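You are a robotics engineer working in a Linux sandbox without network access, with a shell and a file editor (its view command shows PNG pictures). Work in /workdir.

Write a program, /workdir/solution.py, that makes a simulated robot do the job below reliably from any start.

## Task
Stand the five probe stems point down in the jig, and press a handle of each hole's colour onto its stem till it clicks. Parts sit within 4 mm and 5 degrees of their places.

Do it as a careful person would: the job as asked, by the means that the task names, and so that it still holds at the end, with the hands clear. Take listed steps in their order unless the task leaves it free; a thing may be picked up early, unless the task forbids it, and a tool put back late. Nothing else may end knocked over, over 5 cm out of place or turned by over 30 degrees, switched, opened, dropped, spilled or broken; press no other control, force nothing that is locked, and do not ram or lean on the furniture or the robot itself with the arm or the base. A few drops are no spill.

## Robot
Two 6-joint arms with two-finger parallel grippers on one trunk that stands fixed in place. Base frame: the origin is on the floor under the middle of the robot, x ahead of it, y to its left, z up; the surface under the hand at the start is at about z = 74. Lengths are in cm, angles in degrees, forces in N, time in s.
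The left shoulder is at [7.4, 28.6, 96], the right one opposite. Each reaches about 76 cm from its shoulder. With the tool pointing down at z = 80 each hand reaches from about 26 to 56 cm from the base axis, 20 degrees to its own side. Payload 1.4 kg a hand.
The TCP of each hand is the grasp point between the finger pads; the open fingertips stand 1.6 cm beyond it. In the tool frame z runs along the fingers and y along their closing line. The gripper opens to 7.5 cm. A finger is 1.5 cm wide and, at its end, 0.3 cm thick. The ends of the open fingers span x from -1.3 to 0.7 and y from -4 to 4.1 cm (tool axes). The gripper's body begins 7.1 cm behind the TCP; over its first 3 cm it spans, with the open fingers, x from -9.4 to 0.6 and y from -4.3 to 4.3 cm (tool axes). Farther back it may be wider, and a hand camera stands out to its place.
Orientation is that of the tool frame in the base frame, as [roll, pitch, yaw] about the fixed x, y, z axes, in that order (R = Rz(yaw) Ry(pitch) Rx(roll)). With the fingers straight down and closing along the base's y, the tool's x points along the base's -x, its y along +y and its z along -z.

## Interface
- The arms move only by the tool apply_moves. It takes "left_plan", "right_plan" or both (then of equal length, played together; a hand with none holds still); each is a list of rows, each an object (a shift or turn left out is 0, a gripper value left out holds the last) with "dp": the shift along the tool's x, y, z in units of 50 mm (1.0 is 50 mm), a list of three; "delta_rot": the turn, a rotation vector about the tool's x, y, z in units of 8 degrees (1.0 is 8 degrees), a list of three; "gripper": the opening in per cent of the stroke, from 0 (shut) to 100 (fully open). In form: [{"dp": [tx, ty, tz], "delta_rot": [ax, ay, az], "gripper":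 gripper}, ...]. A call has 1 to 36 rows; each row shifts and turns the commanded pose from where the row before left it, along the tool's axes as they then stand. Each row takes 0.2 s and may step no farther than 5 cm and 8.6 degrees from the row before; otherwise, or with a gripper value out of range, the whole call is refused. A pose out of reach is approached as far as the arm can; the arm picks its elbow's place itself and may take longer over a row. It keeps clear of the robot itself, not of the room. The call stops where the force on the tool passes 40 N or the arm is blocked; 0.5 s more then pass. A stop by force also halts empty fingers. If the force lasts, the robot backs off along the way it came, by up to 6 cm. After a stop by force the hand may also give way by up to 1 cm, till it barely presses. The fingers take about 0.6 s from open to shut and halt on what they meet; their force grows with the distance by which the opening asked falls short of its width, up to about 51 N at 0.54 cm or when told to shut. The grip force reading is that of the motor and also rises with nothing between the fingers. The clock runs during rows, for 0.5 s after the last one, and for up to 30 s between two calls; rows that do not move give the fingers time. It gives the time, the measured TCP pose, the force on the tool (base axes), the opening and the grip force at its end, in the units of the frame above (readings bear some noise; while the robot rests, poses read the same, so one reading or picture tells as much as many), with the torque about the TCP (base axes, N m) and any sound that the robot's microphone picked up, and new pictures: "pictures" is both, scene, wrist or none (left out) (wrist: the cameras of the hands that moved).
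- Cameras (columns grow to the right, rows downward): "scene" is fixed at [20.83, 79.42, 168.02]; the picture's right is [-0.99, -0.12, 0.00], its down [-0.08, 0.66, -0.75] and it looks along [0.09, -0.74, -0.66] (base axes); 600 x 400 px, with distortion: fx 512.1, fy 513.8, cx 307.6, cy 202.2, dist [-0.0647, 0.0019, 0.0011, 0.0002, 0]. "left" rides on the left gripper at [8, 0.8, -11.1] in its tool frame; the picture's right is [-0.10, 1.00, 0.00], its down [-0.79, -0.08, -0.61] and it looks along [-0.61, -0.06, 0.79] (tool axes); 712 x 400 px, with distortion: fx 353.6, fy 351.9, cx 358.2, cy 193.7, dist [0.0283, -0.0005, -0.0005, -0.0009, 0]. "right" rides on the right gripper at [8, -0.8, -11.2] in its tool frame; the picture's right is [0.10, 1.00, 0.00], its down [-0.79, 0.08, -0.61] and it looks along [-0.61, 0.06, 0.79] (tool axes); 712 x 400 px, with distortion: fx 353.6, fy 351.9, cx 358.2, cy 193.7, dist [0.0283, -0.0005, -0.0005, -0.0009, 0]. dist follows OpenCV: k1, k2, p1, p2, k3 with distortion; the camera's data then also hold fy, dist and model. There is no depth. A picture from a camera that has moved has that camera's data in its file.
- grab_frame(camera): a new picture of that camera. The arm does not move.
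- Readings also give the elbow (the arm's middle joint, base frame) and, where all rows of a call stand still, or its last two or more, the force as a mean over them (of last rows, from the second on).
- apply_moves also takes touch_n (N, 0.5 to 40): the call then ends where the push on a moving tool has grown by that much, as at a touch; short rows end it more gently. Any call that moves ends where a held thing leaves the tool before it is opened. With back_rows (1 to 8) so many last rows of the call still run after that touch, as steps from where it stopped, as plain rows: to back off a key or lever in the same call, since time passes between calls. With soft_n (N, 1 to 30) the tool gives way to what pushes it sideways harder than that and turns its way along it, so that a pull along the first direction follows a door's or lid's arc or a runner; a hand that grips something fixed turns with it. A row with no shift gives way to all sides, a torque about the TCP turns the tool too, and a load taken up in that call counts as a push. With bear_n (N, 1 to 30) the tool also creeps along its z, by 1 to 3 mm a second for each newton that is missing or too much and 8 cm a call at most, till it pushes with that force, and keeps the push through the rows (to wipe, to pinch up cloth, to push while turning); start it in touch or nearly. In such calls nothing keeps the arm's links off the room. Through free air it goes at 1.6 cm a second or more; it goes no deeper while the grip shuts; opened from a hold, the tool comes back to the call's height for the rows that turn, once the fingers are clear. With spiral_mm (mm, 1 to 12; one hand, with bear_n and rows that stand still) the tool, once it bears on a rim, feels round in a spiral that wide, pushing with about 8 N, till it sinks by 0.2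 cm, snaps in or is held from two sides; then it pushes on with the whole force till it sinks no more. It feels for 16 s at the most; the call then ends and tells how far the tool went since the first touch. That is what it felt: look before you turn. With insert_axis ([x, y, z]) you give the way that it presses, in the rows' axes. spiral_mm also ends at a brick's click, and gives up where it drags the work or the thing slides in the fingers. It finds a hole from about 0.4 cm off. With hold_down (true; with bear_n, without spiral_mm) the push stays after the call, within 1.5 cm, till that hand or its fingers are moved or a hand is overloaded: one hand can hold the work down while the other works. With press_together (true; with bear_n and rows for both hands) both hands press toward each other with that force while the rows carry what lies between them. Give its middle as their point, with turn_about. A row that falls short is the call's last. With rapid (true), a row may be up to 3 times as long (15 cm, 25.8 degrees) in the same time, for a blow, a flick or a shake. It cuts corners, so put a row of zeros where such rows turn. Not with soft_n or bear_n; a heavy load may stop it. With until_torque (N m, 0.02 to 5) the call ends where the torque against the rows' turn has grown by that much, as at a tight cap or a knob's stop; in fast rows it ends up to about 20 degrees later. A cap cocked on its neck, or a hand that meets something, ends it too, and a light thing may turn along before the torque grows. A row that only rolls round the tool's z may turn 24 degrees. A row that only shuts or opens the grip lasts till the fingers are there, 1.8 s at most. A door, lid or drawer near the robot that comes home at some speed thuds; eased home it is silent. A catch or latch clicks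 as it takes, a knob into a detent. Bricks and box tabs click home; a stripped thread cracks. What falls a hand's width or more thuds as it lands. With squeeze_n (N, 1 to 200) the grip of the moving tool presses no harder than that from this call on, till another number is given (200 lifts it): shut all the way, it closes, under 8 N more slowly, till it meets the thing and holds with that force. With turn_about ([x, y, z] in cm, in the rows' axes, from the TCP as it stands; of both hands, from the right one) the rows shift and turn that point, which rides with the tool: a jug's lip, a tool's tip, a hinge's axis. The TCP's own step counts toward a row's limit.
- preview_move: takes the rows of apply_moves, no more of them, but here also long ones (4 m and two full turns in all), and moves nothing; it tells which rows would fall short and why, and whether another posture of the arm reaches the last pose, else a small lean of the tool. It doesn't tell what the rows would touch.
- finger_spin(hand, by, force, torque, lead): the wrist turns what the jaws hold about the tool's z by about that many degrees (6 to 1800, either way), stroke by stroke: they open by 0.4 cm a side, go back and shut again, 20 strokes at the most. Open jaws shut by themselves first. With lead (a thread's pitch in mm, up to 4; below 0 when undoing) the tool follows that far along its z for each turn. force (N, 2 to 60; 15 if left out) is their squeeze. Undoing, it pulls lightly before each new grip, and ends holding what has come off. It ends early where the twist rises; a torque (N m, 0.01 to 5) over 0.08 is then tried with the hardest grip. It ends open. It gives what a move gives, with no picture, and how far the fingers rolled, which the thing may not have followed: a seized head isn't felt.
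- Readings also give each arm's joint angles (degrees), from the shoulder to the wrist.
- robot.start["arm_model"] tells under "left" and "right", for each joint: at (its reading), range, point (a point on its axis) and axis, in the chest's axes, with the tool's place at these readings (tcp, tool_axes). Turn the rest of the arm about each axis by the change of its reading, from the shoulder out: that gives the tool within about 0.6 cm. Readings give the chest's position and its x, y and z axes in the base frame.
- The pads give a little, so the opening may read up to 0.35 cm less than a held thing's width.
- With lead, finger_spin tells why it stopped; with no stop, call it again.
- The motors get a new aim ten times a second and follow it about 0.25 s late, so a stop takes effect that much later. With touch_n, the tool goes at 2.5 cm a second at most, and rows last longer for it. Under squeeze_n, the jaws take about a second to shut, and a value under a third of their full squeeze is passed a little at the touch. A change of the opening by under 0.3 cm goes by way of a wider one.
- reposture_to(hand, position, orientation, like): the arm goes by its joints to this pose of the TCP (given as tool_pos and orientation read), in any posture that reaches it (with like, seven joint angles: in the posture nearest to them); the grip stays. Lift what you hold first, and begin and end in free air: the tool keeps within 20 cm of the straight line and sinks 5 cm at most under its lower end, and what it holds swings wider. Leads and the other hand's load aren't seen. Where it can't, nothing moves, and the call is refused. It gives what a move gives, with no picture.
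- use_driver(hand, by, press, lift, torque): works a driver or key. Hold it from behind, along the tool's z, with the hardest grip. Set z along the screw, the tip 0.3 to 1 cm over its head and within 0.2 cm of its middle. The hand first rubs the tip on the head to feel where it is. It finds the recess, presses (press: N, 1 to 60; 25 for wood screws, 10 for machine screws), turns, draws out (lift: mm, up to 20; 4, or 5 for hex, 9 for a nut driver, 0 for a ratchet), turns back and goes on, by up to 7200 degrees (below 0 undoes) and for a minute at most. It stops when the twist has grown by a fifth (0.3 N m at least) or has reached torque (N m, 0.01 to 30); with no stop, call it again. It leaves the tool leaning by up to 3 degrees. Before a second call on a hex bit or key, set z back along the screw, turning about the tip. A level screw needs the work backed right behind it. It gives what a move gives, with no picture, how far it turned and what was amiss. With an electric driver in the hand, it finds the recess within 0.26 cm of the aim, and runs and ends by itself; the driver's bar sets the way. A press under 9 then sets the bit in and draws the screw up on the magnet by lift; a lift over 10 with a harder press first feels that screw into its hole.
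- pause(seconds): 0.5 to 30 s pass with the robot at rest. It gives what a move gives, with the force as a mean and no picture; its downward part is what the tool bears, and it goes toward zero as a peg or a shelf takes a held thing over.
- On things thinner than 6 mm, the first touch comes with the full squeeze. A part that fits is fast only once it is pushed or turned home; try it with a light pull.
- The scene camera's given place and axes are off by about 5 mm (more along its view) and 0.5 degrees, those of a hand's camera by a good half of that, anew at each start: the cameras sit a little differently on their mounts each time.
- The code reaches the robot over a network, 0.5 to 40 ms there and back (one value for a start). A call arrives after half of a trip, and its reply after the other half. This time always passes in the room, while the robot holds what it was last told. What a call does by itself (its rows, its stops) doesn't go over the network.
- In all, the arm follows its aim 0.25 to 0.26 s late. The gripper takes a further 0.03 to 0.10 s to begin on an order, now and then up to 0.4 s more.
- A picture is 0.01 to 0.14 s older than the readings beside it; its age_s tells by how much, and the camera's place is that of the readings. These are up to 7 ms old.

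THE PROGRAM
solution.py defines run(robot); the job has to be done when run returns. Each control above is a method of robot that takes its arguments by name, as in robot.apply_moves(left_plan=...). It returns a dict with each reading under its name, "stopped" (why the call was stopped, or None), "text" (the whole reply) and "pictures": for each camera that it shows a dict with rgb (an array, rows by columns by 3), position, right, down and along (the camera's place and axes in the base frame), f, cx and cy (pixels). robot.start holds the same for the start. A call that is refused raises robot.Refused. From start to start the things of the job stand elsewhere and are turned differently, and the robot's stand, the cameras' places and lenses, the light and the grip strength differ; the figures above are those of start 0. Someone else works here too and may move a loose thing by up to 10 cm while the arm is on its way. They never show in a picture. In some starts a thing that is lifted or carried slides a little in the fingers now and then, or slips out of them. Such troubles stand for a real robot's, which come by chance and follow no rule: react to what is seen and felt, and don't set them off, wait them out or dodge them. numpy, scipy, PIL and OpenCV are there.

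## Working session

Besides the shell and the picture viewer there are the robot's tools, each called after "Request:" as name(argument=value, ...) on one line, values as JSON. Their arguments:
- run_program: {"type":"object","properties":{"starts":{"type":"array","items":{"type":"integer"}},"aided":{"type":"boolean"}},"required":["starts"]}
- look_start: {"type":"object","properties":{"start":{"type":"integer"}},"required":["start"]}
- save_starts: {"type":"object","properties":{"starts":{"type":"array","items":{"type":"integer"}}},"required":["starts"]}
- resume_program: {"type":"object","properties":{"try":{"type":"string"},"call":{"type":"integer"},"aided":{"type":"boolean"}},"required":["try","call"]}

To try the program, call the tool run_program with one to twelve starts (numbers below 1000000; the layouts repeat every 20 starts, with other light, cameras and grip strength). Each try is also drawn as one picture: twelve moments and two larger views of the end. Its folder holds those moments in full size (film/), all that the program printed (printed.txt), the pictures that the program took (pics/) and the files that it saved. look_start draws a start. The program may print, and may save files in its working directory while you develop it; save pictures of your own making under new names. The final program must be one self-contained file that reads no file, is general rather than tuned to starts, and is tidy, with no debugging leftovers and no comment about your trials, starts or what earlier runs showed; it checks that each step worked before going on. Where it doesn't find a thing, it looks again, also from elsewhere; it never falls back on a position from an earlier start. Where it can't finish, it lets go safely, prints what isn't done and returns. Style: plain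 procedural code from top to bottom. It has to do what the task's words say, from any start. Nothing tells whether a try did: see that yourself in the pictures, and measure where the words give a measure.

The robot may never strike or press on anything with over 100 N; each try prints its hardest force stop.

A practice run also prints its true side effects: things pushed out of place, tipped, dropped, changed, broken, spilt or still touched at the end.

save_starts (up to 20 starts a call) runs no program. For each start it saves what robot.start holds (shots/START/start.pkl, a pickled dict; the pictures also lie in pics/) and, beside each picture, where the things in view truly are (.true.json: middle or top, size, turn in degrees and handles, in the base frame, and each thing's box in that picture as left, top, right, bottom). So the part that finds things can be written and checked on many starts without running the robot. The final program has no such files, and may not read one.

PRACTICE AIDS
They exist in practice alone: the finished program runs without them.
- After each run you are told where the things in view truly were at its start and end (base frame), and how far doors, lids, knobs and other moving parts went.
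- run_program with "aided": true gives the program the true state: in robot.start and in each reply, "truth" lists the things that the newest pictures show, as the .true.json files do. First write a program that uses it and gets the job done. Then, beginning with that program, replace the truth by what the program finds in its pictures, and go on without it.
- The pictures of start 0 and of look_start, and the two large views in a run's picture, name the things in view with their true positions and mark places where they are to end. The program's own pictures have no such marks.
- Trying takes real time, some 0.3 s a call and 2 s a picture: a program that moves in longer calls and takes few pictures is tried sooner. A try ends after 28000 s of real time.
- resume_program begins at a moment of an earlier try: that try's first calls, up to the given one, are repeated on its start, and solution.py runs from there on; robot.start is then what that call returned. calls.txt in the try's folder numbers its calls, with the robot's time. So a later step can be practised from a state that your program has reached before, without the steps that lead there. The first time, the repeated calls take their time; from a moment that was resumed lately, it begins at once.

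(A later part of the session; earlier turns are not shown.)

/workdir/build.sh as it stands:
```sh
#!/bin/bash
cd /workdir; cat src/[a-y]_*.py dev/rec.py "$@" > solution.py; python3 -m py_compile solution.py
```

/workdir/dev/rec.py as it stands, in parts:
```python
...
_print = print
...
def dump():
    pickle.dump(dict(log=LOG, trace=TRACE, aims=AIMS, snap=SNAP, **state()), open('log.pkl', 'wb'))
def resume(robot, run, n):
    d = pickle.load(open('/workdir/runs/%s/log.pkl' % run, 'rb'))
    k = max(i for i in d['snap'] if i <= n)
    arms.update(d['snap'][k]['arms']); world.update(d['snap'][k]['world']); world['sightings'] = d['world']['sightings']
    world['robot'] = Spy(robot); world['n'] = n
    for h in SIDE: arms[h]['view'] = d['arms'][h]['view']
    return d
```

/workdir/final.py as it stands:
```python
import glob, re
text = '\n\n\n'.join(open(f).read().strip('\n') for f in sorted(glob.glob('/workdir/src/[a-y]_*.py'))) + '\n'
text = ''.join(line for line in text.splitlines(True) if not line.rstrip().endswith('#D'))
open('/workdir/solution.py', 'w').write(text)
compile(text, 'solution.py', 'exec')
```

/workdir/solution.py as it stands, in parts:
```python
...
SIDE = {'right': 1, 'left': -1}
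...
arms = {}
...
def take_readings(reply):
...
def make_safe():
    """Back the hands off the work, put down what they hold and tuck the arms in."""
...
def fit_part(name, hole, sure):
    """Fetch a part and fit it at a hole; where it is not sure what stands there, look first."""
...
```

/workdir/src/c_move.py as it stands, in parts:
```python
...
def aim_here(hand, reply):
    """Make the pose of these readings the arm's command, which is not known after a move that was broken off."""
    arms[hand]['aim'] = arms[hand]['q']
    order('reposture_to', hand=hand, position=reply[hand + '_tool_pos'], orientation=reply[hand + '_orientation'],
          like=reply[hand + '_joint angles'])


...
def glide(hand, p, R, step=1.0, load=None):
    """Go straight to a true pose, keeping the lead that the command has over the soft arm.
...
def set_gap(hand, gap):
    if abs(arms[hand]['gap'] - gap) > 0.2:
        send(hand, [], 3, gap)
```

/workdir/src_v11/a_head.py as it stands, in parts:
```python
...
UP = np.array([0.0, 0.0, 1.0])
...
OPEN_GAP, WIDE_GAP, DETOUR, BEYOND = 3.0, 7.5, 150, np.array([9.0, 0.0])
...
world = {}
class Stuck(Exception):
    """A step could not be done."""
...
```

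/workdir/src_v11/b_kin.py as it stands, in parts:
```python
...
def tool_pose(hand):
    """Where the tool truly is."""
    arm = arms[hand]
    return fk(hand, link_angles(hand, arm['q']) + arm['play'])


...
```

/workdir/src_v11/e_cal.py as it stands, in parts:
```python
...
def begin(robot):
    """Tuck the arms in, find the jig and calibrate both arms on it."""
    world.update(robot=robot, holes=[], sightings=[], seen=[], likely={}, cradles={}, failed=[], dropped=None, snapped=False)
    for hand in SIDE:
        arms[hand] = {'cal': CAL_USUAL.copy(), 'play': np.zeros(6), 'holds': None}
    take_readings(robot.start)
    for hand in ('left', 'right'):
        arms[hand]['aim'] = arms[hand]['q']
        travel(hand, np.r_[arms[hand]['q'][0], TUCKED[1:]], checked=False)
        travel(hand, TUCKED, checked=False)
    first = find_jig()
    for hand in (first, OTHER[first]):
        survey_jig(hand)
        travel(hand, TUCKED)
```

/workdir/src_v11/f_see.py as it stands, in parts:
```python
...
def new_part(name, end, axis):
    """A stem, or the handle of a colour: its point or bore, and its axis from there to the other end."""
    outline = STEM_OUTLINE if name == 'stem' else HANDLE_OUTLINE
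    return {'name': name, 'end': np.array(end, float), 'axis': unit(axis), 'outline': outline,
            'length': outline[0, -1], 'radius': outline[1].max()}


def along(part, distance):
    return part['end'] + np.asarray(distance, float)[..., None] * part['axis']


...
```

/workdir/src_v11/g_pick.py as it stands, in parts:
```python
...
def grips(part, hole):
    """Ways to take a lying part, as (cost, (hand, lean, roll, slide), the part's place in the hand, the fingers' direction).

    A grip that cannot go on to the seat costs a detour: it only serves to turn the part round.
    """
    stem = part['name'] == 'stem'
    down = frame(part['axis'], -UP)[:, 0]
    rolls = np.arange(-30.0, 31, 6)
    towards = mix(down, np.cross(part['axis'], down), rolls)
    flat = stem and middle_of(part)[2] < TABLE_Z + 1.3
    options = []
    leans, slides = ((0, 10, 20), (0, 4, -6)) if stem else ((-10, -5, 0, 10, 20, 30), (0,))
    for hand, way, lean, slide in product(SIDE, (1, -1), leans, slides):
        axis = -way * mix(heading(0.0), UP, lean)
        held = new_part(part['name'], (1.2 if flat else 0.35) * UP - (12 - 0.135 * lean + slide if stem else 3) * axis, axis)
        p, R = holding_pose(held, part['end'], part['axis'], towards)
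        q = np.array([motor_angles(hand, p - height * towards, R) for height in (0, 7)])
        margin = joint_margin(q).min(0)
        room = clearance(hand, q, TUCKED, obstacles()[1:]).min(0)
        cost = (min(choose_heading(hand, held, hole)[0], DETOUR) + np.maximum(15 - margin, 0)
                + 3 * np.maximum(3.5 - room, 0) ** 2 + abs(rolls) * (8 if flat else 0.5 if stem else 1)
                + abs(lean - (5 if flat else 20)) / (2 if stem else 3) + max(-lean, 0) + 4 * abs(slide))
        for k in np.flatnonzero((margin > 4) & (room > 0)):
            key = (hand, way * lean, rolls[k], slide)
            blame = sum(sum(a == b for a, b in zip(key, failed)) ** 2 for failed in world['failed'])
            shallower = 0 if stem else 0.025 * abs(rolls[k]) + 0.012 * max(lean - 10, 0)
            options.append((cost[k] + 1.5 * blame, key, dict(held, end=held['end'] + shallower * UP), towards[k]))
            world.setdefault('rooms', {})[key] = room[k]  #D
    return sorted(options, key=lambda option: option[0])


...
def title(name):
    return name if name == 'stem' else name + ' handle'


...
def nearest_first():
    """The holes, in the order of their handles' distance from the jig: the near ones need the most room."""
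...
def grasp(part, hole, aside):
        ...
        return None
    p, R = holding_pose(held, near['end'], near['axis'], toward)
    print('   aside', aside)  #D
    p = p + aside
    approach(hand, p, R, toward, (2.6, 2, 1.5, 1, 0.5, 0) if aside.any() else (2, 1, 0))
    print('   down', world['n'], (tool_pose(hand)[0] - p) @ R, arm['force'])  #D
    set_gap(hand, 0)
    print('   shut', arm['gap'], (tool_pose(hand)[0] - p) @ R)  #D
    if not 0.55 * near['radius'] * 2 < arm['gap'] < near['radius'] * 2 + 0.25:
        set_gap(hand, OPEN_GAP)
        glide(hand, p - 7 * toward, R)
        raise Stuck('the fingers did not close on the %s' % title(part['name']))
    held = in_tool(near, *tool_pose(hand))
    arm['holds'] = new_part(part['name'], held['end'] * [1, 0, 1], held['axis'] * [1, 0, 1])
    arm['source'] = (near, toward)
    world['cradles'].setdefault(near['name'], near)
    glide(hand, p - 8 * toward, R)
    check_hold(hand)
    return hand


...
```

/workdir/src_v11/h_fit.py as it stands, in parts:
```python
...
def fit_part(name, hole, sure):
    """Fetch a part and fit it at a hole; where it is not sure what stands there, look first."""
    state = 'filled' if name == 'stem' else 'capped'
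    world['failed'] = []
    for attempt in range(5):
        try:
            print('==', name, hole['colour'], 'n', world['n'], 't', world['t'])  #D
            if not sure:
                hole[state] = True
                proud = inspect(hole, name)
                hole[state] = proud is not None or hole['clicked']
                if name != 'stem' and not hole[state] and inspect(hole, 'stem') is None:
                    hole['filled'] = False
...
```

```bash
cd /workdir && python3 - <<'EOF'
def sub(f,a,b):
    s=open(f).read(); assert s.count(a)==1,(f,a); open(f,'w').write(s.replace(a,b))
sub('src/e_cal.py',"world.update(robot=robot, holes=[], sightings=[], seen=[], likely={}, cradles={}, failed=[], dropped=None, snapped=False)",
 "world.update(robot=robot, holes=[], sightings=[], seen=[], likely={}, cradles={}, failed=[], cramped=[],\n                 dropped=None, snapped=False)")
sub('src/h_fit.py',"    world['failed'] = []\n","    world.update(failed=[], cramped=[])\n")
sub('src/g_pick.py',"""it only serves to turn the part round.
""","""it only serves to turn the part round.
    Spots where the fingers have closed on more than the part are shunned.
""")
sub('src/g_pick.py',"""    leans, slides = ((0, 10, 20), (0, 4, -6)) if stem else ((-10, -5, 0, 10, 20, 30), (0,))
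""","""    leans = (0, 10, 20) if stem else (-10, -5, 0, 10, 20, 30)
    slides = (0, 4, -6) if stem else (0, 1.4, -1.4) if world['cramped'] else (0,)
""")
sub('src/g_pick.py',"""        held = new_part(part['name'], (1.2 if flat else 0.35) * UP - (12 - 0.135 * lean + slide if stem else 3) * axis, axis)
""","""        from_end = (12 - 0.135 * lean if stem else 3) + slide
        held = new_part(part['name'], (1.2 if flat else 0.35) * UP - from_end * axis, axis)
        cramped = sum(np.linalg.norm(along(part, from_end) - spot) < 0.9 for spot in world['cramped'])
""")
sub('src/g_pick.py',"+ max(-lean, 0) + 4 * abs(slide))","+ max(-lean, 0) + 4 * abs(slide)\n                + 2 * DETOUR * cramped)")
sub('src/g_pick.py',"""    if not 0.55 * near['radius'] * 2 < arm['gap'] < near['radius'] * 2 + 0.25:
        set_gap(hand, OPEN_GAP)
        glide(hand, p - 7 * toward, R)
        raise Stuck('the fingers did not close on the %s' % title(part['name']))
""","""    widest = 2 * np.interp(near['length'] / 2, *near['outline']) + 0.06
    if not 1.1 * near['radius'] < arm['gap'] < widest:
        if widest <= arm['gap'] < OPEN_GAP - 0.3:
            world['cramped'].append(along(near, (tool_pose(hand)[0] + 0.35 * R[:, 2] - near['end']) @ near['axis']))
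        set_gap(hand, OPEN_GAP)
        glide(hand, p - 7 * toward, R)
        raise Stuck('the fingers did not close on the bare %s' % title(part['name']))
""")
EOF
awk 'length>125' src/*.py | grep -v '#D'; ./build.sh dev/full.py
```

```text
(no output)
```

Request:
run_program(starts=[290114])

```text
start 290114: the program ran to its end; ended at 776 s after 489 calls; force stops 0; side effects: none; picture: runs/053_start290114/film.png
truly, at the start (base frame, cm): probe stem middle [27.3, -20.6, 76.6], turned 119.0 degrees; probe stem middle [30.6, -19.0, 76.6], turned 119.0 degrees; probe stem middle [33.8, -17.4, 76.6], turned 119.0 degrees; probe stem middle [36.7, -15.3, 76.6], turned 119.0 degrees; probe stem middle [40.0, -13.7, 76.6], turned 119.0 degrees; red handle middle [35.4, 10.1, 75.7], turned 85.0 degrees; yellow handle middle [28.2, 9.9, 75.7], turned 85.0 degrees; green handle middle [39.0, 10.1, 75.7], turned 85.0 degrees; blue handle middle [24.6, 9.8, 75.7], turned 85.0 degrees; black handle middle [31.8, 10.0, 75.7], turned 85.0 degrees; stem rest middle [33.7, -17.2, 75.4], turned -61.0 degrees; handle board middle [31.8, 10.0, 74.5], turned -89.0 degrees; red hose plug middle [25.2, 24.9, 74.7], turned 90.0 degrees; blue hose plug middle [33.8, 24.9, 74.7], turned 90.0 degrees; yellow hose plug middle [29.5, 28.9, 74.7], turned 90.0 degrees; green hose plug middle [38.1, 28.9, 74.7], turned 90.0 degrees
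truly, at the end (base frame, cm): probe stem middle [47.9, -4.9, 84.9], turned -167.0 degrees; probe stem middle [48.1, -9.6, 84.9], turned -160.0 degrees; probe stem middle [47.9, 4.7, 84.9], turned -165.0 degrees; probe stem middle [48.0, 9.5, 84.9], turned -170.0 degrees; probe stem middle [47.9, 0.0, 84.9], turned -166.0 degrees; red handle middle [48.0, 9.3, 95.7], turned 154.0 degrees; yellow handle middle [47.7, 4.5, 95.7], turned -179.0 degrees; green handle middle [47.7, 0.0, 95.7], turned -142.0 degrees; blue handle middle [47.7, -5.0, 95.7], turned 172.0 degrees; black handle middle [48.3, -9.6, 95.7], turned -150.0 degrees; red hose plug middle [25.2, 24.9, 74.7], turned 90.0 degrees; yellow hose plug middle [29.5, 28.9, 74.7], turned 90.0 degrees; blue hose plug middle [33.8, 24.9, 74.7], turned 90.0 degrees; green hose plug middle [38.1, 28.9, 74.7], turned 90.0 degrees; stem rest middle [33.4, -17.4, 75.4], turned -61.0 degrees; handle board middle [31.6, 9.8, 74.5], turned -89.0 degrees
```

```bash
cd /workdir && cp final_v5.py solution.py && grep -E "^==|PUSHED|At the|AGAIN|STOP|Not|unreach|While|TURN|FLIP|shut|watch" runs/053*/log.txt | cut -c1-170 | tail -50
```

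```text
== stem black n 62 t 108.5
   shut 0.3 [ 0.02 -0.06  0.04]
   watch left 1187 sight -70.0 [-60.  38.  20. -90.] seen 1.00 [22.03 39.58 76.82 25.24 45.74 58.38]
   PUSHED stem nudge [0. 0. 0.] deep 3.92 False
== stem blue n 102 t 175.5
   shut 0.3 [-0.03  0.04  0.09]
   watch left 930 sight -75.0 [-65.  38.  20. -90.] seen 1.00 [16.31 42.74 69.95 38.84 40.29 44.89]
   PUSHED stem nudge [0. 0. 0.] deep 4.01 False
== stem green n 141 t 240.3
   shut 0.3 [-0.01 -0.01  0.01]
   watch left 807 sight -75.0 [ -65.   38.   20. -105.] seen 1.00 [ 8.78 39.06 82.3  34.2  34.5  51.93]
   PUSHED stem nudge [0. 0. 0.] deep 3.68 False
== stem yellow n 180 t 304.8
   shut 0.3 [0.09 0.07 0.03]
   watch left 650 sight -75.0 [-55.  38.  20. -90.] seen 1.00 [ 4.45 30.49 90.04 33.08 39.53 42.27]
   PUSHED stem nudge [0. 0. 0.] deep 3.66 False
== stem red n 222 t 377.3
   shut 0.3 [-0.03  0.19  0.26]
   watch left 363 sight -80.0 [-60.  38.  20. -90.] seen 1.00 [-1.64 37.91 76.87 52.37 36.33 25.11]
   PUSHED stem nudge [0. 0. 0.] deep 3.75 False
== green green n 265 t 456.9
   shut 1.62 [-0.28 -0.22 -0.19]
   watch left 1037 sight -70.0 [-70.  38.  24. -90.] seen 1.00 [ 7.61 46.93 45.71 75.46 36.21 23.88]
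   PUSHED green nudge [0. 0. 0.] deep 2.49 True
== red red n 311 t 526.4
   shut 1.62 [ 0.39 -0.05 -0.18]
   watch right 827 sight 70.0 [ 70.  38.  28. 105.] seen 1.00 [14.85 37.11 64.93 53.55 37.35 50.78]
   PUSHED red nudge [0. 0. 0.] deep 2.40 True
== black black n 354 t 585.9
   shut 1.59 [-0.05 -0.15 -0.33]
   watch left 961 sight -70.0 [-70.  38.  28.  60.] seen 1.00 [ 46.63   3.43  95.85  31.87  86.19 -75.5 ]
   PUSHED black nudge [0. 0. 0.] deep 2.39 True
== yellow yellow n 399 t 648.5
   shut 1.62 [-0.06  0.1  -0.38]
   watch left 481 sight -85.0 [-65.  38.  24. -90.] seen 1.00 [ 1.31 39.22 59.02 71.63 36.03 21.73]
   PUSHED yellow nudge [0. 0. 0.] deep 2.42 True
== blue blue n 444 t 709.3
   shut 1.62 [-0.08  0.12 -0.37]
   watch left 526 sight -85.0 [-55.  38.  28. -75.] seen 1.00 [14.66 26.36 70.49 57.81 43.79 33.61]
   PUSHED blue nudge [0. 0. 0.] deep 2.40 True
```

```bash
cd /workdir && md5sum solution.py final_v5.py && diff -r src_v11 src | head -80; cat > dev/ribs.py <<'EOF'


def run(robot):
    try:
        resume(robot, '053_start290114', 444)
        take_readings(robot.start)
        for hand in SIDE:
            arms[hand]['holds'] = None
            aim_here(hand, robot.start)
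        world.update(seen=[], dropped='blue')
        world['likely']['blue'] = np.array([38.0, 5.5])
        hole = [h for h in world['holes'] if h['colour'] == 'blue'][0]
        fit_part('blue', hole, True)
        make_safe()
        _print([(h['colour'], h['filled'], h['clicked']) for h in world['holes']], world['cramped'])
    finally:
        dump()
EOF
./build.sh dev/ribs.py
```

```text
b376cc03daf77464dc8e061adc38e89e  solution.py
b376cc03daf77464dc8e061adc38e89e  final_v5.py
diff -r src_v11/c_move.py src/c_move.py
32a33,39
> def aim_here(hand, reply):
>     """Make the pose of these readings the arm's command, which is not known after a move that was broken off."""
>     arms[hand]['aim'] = arms[hand]['q']
>     order('reposture_to', hand=hand, position=reply[hand + '_tool_pos'], orientation=reply[hand + '_orientation'],
>           like=reply[hand + '_joint angles'])
> 
> 
44,47c51,53
<             for each in arms.values():
<                 each['aim'] = each['q']
<             if arm['holds']:
<                 order('apply_moves', **{hand + '_plan': [{'gripper': 0}] * 3})
---
>             arms[OTHER[hand]]['aim'] = arms[OTHER[hand]]['q']
>             settle = [{'gripper': 0} if arm['holds'] else {'dp': [0, 0, 0]}] * 3
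>             aim_here(hand, order('apply_moves', **{hand + '_plan': settle}))
50,52c56
<             arm['aim'] = arm['q']
<             order('reposture_to', hand=hand, position=reply[hand + '_tool_pos'], orientation=reply[hand + '_orientation'],
<                   like=reply[hand + '_joint angles'])
---
>             aim_here(hand, reply)
diff -r src_v11/e_cal.py src/e_cal.py
136c136,137
<     world.update(robot=robot, holes=[], sightings=[], seen=[], likely={}, cradles={}, failed=[], dropped=None, snapped=False)
---
>     world.update(robot=robot, holes=[], sightings=[], seen=[], likely={}, cradles={}, failed=[], cramped=[],
>                  dropped=None, snapped=False)
diff -r src_v11/g_pick.py src/g_pick.py
35a36
>     Spots where the fingers have closed on more than the part are shunned.
43c44,45
<     leans, slides = ((0, 10, 20), (0, 4, -6)) if stem else ((-10, -5, 0, 10, 20, 30), (0,))
---
>     leans = (0, 10, 20) if stem else (-10, -5, 0, 10, 20, 30)
>     slides = (0, 4, -6) if stem else (0, 1.4, -1.4) if world['cramped'] else (0,)
46c48,50
<         held = new_part(part['name'], (1.2 if flat else 0.35) * UP - (12 - 0.135 * lean + slide if stem else 3) * axis, axis)
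---
>         from_end = (12 - 0.135 * lean if stem else 3) + slide
>         held = new_part(part['name'], (1.2 if flat else 0.35) * UP - from_end * axis, axis)
>         cramped = sum(np.linalg.norm(along(part, from_end) - spot) < 0.9 for spot in world['cramped'])
53c57,58
<                 + abs(lean - (5 if flat else 20)) / (2 if stem else 3) + max(-lean, 0) + 4 * abs(slide))
---
>                 + abs(lean - (5 if flat else 20)) / (2 if stem else 3) + max(-lean, 0) + 4 * abs(slide)
>                 + 2 * DETOUR * cramped)
251c256,259
<     if not 0.55 * near['radius'] * 2 < arm['gap'] < near['radius'] * 2 + 0.25:
---
>     widest = 2 * np.interp(near['length'] / 2, *near['outline']) + 0.06
>     if not 1.1 * near['radius'] < arm['gap'] < widest:
>         if widest <= arm['gap'] < OPEN_GAP - 0.3:
>             world['cramped'].append(along(near, (tool_pose(hand)[0] + 0.35 * R[:, 2] - near['end']) @ near['axis']))
254c262
<         raise Stuck('the fingers did not close on the %s' % title(part['name']))
---
>         raise Stuck('the fingers did not close on the bare %s' % title(part['name']))
diff -r src_v11/h_fit.py src/h_fit.py
226c226
<     world['failed'] = []
---
>     world.update(failed=[], cramped=[])
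```

Request:
resume_program(try="045_start290114", call=589)

```text
start 290114: the program ran to its end; ended at 1095 s after 69 calls; force stops 0; side effects: none; picture: runs/054_start290114/film.png
truly, at the start (base frame, cm): probe stem middle [27.3, -20.6, 76.6], turned 119.0 degrees; probe stem middle [30.6, -19.0, 76.6], turned 119.0 degrees; probe stem middle [33.8, -17.4, 76.6], turned 119.0 degrees; probe stem middle [36.7, -15.3, 76.6], turned 119.0 degrees; probe stem middle [40.0, -13.7, 76.6], turned 119.0 degrees; red handle middle [35.4, 10.1, 75.7], turned 85.0 degrees; yellow handle middle [28.2, 9.9, 75.7], turned 85.0 degrees; green handle middle [39.0, 10.1, 75.7], turned 85.0 degrees; blue handle middle [24.6, 9.8, 75.7], turned 85.0 degrees; black handle middle [31.8, 10.0, 75.7], turned 85.0 degrees; stem rest middle [33.7, -17.2, 75.4], turned -61.0 degrees; handle board middle [31.8, 10.0, 74.5], turned -89.0 degrees; red hose plug middle [25.2, 24.9, 74.7], turned 90.0 degrees; blue hose plug middle [33.8, 24.9, 74.7], turned 90.0 degrees; yellow hose plug middle [29.5, 28.9, 74.7], turned 90.0 degrees; green hose plug middle [38.1, 28.9, 74.7], turned 90.0 degrees
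truly, at the end (base frame, cm): probe stem middle [48.1, -0.1, 84.9], turned -169.0 degrees; probe stem middle [47.9, -9.5, 84.9], turned -159.0 degrees; probe stem middle [48.1, 4.8, 84.9], turned -165.0 degrees; probe stem middle [48.0, 9.4, 84.9], turned -162.0 degrees; probe stem middle [47.9, -4.8, 84.9], turned -166.0 degrees; red handle middle [48.0, 9.3, 95.7], turned 160.0 degrees; yellow handle middle [48.3, 4.9, 95.7], turned -137.0 degrees; green handle middle [48.2, -0.2, 95.7], turned -141.0 degrees; blue handle middle [47.7, -4.7, 95.7], turned -138.0 degrees; black handle middle [47.8, -9.3, 95.7], turned 165.0 degrees; red hose plug middle [25.2, 24.9, 74.7], turned 90.0 degrees; yellow hose plug middle [29.5, 28.9, 74.7], turned 90.0 degrees; blue hose plug middle [33.8, 24.9, 74.7], turned 90.0 degrees; green hose plug middle [38.1, 28.9, 74.7], turned 90.0 degrees; stem rest middle [33.3, -17.5, 75.4], turned -61.0 degrees; handle board middle [32.4, 9.1, 74.5], turned -90.0 degrees
At the blue hole: the fingers did not close on the bare blue handle.
[('black', True, True), ('blue', True, True), ('green', True, True), ('yellow', True, True), ('red', True, True)] [array([33.52, 12.04, 75.7 ])]
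```

```bash
cd /workdir && cp final_v5.py solution.py && grep -vE "stage" runs/054*/log.txt | cut -c1-190
```

```text
== blue blue n 446 t 993.9
   survey 0 left [38.   5.5] [('blue', ([33.46, 12.63]), 'f0.75 s1.00 e0.50')]
   grip ((13.820176241150504), ('left', 20, (0.0), 0)) 87 room 3.5
   examine 2 left [33.52 12.62 75.68] [-0.01  1.    0.01] [['f0.81 s1.00 e0.54', 'f0.88 s1.00 e0.69'], ['f0.52 s1.00 e0.38', 'f0.54 s1.00 e0.39'], ['f0.80 s1.00 e0.54', 'f0.87 s1.00 e0.68'],
   grip ((13.934018270348439), ('left', 20, (0.0), 0)) 91 room 3.5
   low 3 [ 0.   -0.03 -0.  ] ['f0.85 s1.00 e0.58']
   aside [0. 0. 0.]
   down 460 [ 0.3   0.07 -0.21] [ 0.5 -0.7  5.2]
   shut 2.0 [ 0.34  0.09 -0.21]
At the blue hole: the fingers did not close on the bare blue handle.
== blue blue n 464 t 1026.5
   survey 4 left [33.52 12.58] [('blue', ([33.15, 12.48]), 'f0.79 s1.00 e0.63')]
   grip ((24.82782461520444), ('left', 30, (0.0), 1.4)) 259 room 3.5
   examine 6 left [33.35 12.49 75.72] [-0.01  1.   -0.04] [['f0.88 s0.87 e0.78', 'f0.89 s1.00 e0.75'], ['f0.62 s0.86 e0.72', 'f0.63 s1.00 e0.70'], ['f0.85 s0.86 e0.75', 'f0.88 s1.00 e0.68'],
   grip ((24.90606401891492), ('left', 30, (0.0), 1.4)) 269 room 3.3
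   low 7 [0.09 0.02 0.  ] ['f0.88 s1.00 e0.67']
   aside [0. 0. 0.]
   down 478 [ 0.19  0.05 -0.13] [-2.7 -1.   4.6]
   shut 1.67 [ 0.22 -0.08 -0.13]
   lifted 8 [ 3.56 -0.01  2.96] [-0.86  0.   -0.51] [0.75 0.47] 
   watch right 145 sight 90.0 [60. 38. 24. 90.] seen 1.00 [ 2.21 31.26 72.89 59.57 39.42 28.45]
   measure 10 [ 0.02 -0.    0.07] [-0.61 -0.    1.05] ['f0.79 s0.41 e0.78']
   measure 11 [ 0.12  0.   -0.08] [ 0.02  0.   -0.04] ['f0.78 s0.32 e0.76']
   stem 13 [-0.16  0.16 -0.34] ['f0.53 s1.00 e0.24', 'f0.41 s0.21 e0.43']
      push 496 deep -0.94 force 0.0 off [-0.09  0.02] tilt [-0.19 -0.17] lead [-0.45 -1.42  0.33 -0.93 -0.54  0.51] F [ 4.3 -7.1  1.8]
      push 497 deep -0.56 force 0.0 off [-0.06 -0.09] tilt [-0.32  0.35] lead [-0.6   0.99  0.26 -0.63 -0.67  0.39] F [-2.9  2.8  1. ]
      push 498 deep 0.05 force 0.0 off [-0.    0.08] tilt [ 0.15 -0.14] lead [-0.56  0.89  0.76 -1.16 -0.75 -0.55] F [-0.7 -1.1  3. ]
      push 499 deep 0.84 force 0.0 off [-0.11  0.16] tilt [ 0.26 -0.14] lead [-0.52  1.    0.39 -1.26 -0.7  -0.66] F [-0.3 -1.6  2.9]
      push 500 deep 1.26 force 0.0 off [0.12 0.05] tilt [-0.08  0.27] lead [-0.33  1.13  0.64 -1.31 -0.57 -0.62] F [-1.1 -0.9  2.7]
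      push 501 deep 1.79 force 0.0 off [-0.01  0.08] tilt [ 0.09 -0.02] lead [ 0.13  1.28  0.63 -1.48  0.44 -0.56] F [1.1 0.8 3.9]
      push 502 deep 2.30 force 0.0 off [ 0.11 -0.09] tilt [-0.35  0.35] lead [ 0.17  1.43  0.27 -0.62  0.55 -0.34] F [-0.2 -0.3  2.8]
      push 503 deep 2.36 force 0.0 off [ 0.23 -0.25] tilt [-0.78  0.8 ] lead [0.18 1.81 0.5  0.19 0.53 0.55] F [-0.2  0.5  5. ]
      push 504 deep 2.40 force 1.0 off [ 0.24 -0.21] tilt [-0.74  0.68] lead [0.21 2.16 0.07 2.83 0.13 0.63] F [-1.6  3.4  3.8]
   SOUND 505 heard: snap
      push 505 deep 2.57 force 2.2 off [-0.05 -0.14] tilt [-0.39  0.26] lead [-0.03  2.59 -0.26  4.92 -0.59  0.45] F [-3.4  5.1  3.5]
   PUSHED blue nudge [0. 0. 0.] deep 2.57 True
   shows 16 blue blue f0.71 s0.78 e0.56 off -0.24
```

```bash
cd /workdir && cat > dev/slid.py <<'EOF'


_grips = grips; WANT = [0]
def grips(part, hole):
    world['cramped'] = [np.zeros(3)]
    return [o for o in _grips(part, hole) if o[1][3] == WANT[0]]
def run(robot):
    try:
        resume(robot, '043_start57', 264)
        take_readings(robot.start)
        for k, hole in enumerate(nearest_first()):
            WANT[0] = (-1.4, 1.4)[k % 2]
            fit_part(hole['colour'], hole, True)
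        make_safe()
        _print([(h['colour'], h['filled'], h['clicked']) for h in world['holes']])
    finally:
        dump()
EOF
./build.sh dev/slid.py
```

```text
(no output)
```

Request:
resume_program(try="043_start57", call=264)

```text
start 57: the program ran to its end; ended at 815 s after 244 calls; force stops 0; side effects: none; picture: runs/055_start57/film.png
truly, at the start (base frame, cm): probe stem middle [33.3, -33.1, 76.6], turned 112.0 degrees; probe stem middle [36.7, -31.9, 76.6], turned 112.0 degrees; probe stem middle [40.1, -30.8, 76.6], turned 112.0 degrees; probe stem middle [43.3, -29.1, 76.6], turned 112.0 degrees; probe stem middle [46.7, -27.9, 76.6], turned 112.0 degrees; red handle middle [42.2, -1.7, 75.7], turned 80.0 degrees; yellow handle middle [35.0, -1.2, 75.7], turned 80.0 degrees; green handle middle [45.8, -1.9, 75.7], turned 80.0 degrees; blue handle middle [31.4, -1.0, 75.7], turned 80.0 degrees; black handle middle [38.6, -1.5, 75.7], turned 80.0 degrees; stem rest middle [40.0, -30.6, 75.4], turned -68.0 degrees; red hose plug middle [30.2, 10.0, 74.7], turned 90.0 degrees; handle board middle [38.6, -1.5, 74.5], turned -94.0 degrees; blue hose plug middle [38.8, 10.0, 74.7], turned 90.0 degrees; yellow hose plug middle [34.5, 14.0, 74.7], turned 90.0 degrees; green hose plug middle [43.1, 14.0, 74.7], turned 90.0 degrees
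truly, at the end (base frame, cm): probe stem middle [52.9, -19.8, 84.9], turned -166.0 degrees; probe stem middle [53.0, -24.7, 84.9], turned -154.0 degrees; probe stem middle [52.9, -5.3, 84.9], turned -166.0 degrees; probe stem middle [53.0, -14.9, 84.9], turned -167.0 degrees; probe stem middle [52.9, -10.2, 84.9], turned -164.0 degrees; red handle middle [52.7, -5.2, 95.7], turned -150.0 degrees; yellow handle middle [52.7, -10.2, 95.7], turned -174.0 degrees; green handle middle [52.9, -14.7, 95.7], turned -159.0 degrees; blue handle middle [52.7, -19.8, 95.7], turned -179.0 degrees; black handle middle [52.9, -24.9, 95.7], turned -157.0 degrees; stem rest middle [39.9, -30.6, 75.4], turned -67.0 degrees; yellow hose plug middle [34.5, 14.0, 74.7], turned 90.0 degrees; red hose plug middle [30.2, 10.0, 74.7], turned 90.0 degrees; blue hose plug middle [38.8, 10.0, 74.7], turned 90.0 degrees; green hose plug middle [43.1, 14.0, 74.7], turned 90.0 degrees; handle board middle [38.8, -1.5, 74.5], turned -90.0 degrees
At the yellow hole: the fingers did not close on the bare yellow handle.
[('black', True, True), ('blue', True, True), ('green', True, True), ('yellow', True, True), ('red', True, True)]
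```

```bash
cd /workdir && cp final_v5.py solution.py && grep -E "^==|PUSHED|At the|AGAIN|STOP|Not|unreach|While|TURN|FLIP|shut|measure|^   stem|lifted" runs/055*/log.txt | cut -c1-170
```

```text
== green green n 268 t 460.9
   shut 1.48 [-0.28 -0.2   0.06]
   lifted 5 [1.86 0.07 0.26] [-1.   -0.03  0.01] [0.63 0.44] 
   measure 7 [0.04 0.   0.33] [-0.    0.   -0.13] ['f0.79 s0.34 e0.88']
   measure 8 [-0.01 -0.    0.13] [ 0.01  0.   -1.8 ] ['f0.79 s0.30 e0.79']
   stem 10 [ 0.48 -0.27 -0.88] ['f0.59 s0.75 e0.11', 'f0.26 s0.44 e0.07']
   PUSHED green nudge [0. 0. 0.] deep 2.26 True
== red red n 311 t 522.5
   shut 1.68 [-0.44 -0.5  -0.21]
   lifted 17 [4.9  0.07 0.78] [-1.    0.    0.01] [0.61 0.42] 
   measure 19 [-0.07 -0.    0.16] [0.   0.   0.02] ['f0.83 s0.53 e0.72']
   measure 20 [0.03 0.   0.02] [-0.   -0.   -0.34] ['f0.78 s0.51 e0.77']
   stem 22 [-0.01  0.09 -0.46] ['f0.51 s1.00 e0.22', 'f0.23 s0.07 e0.49']
   PUSHED red nudge [0. 0. 0.] deep 2.55 True
== black black n 355 t 583.5
   shut 1.48 [ 0.07 -0.11 -0.17]
   lifted 29 [1.47 0.11 0.79] [-0.99  0.   -0.17] [0.67 0.5 ] 
   measure 31 [0.07 0.   0.18] [ 0.02  0.   -0.13] ['f0.71 s0.28 e0.79']
   measure 32 [-0.05 -0.    0.08] [ 0.18 -0.   -0.98] ['f0.66 s0.26 e0.53']
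   stem 34 [ 0.31 -0.4  -0.48] ['f0.53 s0.98 e0.09', 'f0.51 s0.45 e0.23']
   PUSHED black nudge [0. 0. 0.] deep 2.57 True
== yellow yellow n 399 t 647.5
   shut 2.03 [-0.04 -0.16 -0.33]
At the yellow hole: the fingers did not close on the bare yellow handle.
== yellow yellow n 415 t 681.6
   shut 1.68 [ 0.37  0.09 -0.21]
   lifted 45 [3.76 0.07 2.41] [-0.93 -0.   -0.36] [0.83 0.49] 
   measure 47 [0.14 0.   0.15] [ 0.   -0.   -0.01] ['f0.78 s0.42 e0.80']
   measure 48 [-0.01 -0.   -0.03] [ 0.07 -0.   -0.17] ['f0.78 s0.33 e0.82']
   stem 50 [ 0.35 -0.06 -0.48] ['f0.53 s1.00 e0.21', 'f0.40 s0.16 e0.39']
   PUSHED yellow nudge [0. 0. 0.] deep 2.50 True
== blue blue n 462 t 744.9
   shut 1.48 [ 0.18  0.05 -0.36]
   lifted 57 [1.27 0.13 1.38] [-0.94  0.02 -0.35] [0.48 0.39] 
   measure 59 [0.16 0.   0.05] [ 0.06 -0.   -0.16] ['f0.77 s0.16 e0.71']
   measure 60 [0.04 0.   0.08] [-0.01  0.    0.03] ['f0.77 s0.16 e0.72']
   stem 62 [ 0.17  0.11 -0.49] ['f0.62 s0.77 e0.19', 'f0.48 s0.45 e0.23']
   PUSHED blue nudge [0. 0. 0.] deep 2.56 True
```

```bash
cd /workdir && python3 final.py; awk 'length>125' solution.py; grep -nE '#D|LOG|truth|open\(' solution.py; md5sum solution.py; cp solution.py final_v6.py; cp -r src src_v12
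```

```text
418e1675b4d692439058afe8bfee3c7e  solution.py
```

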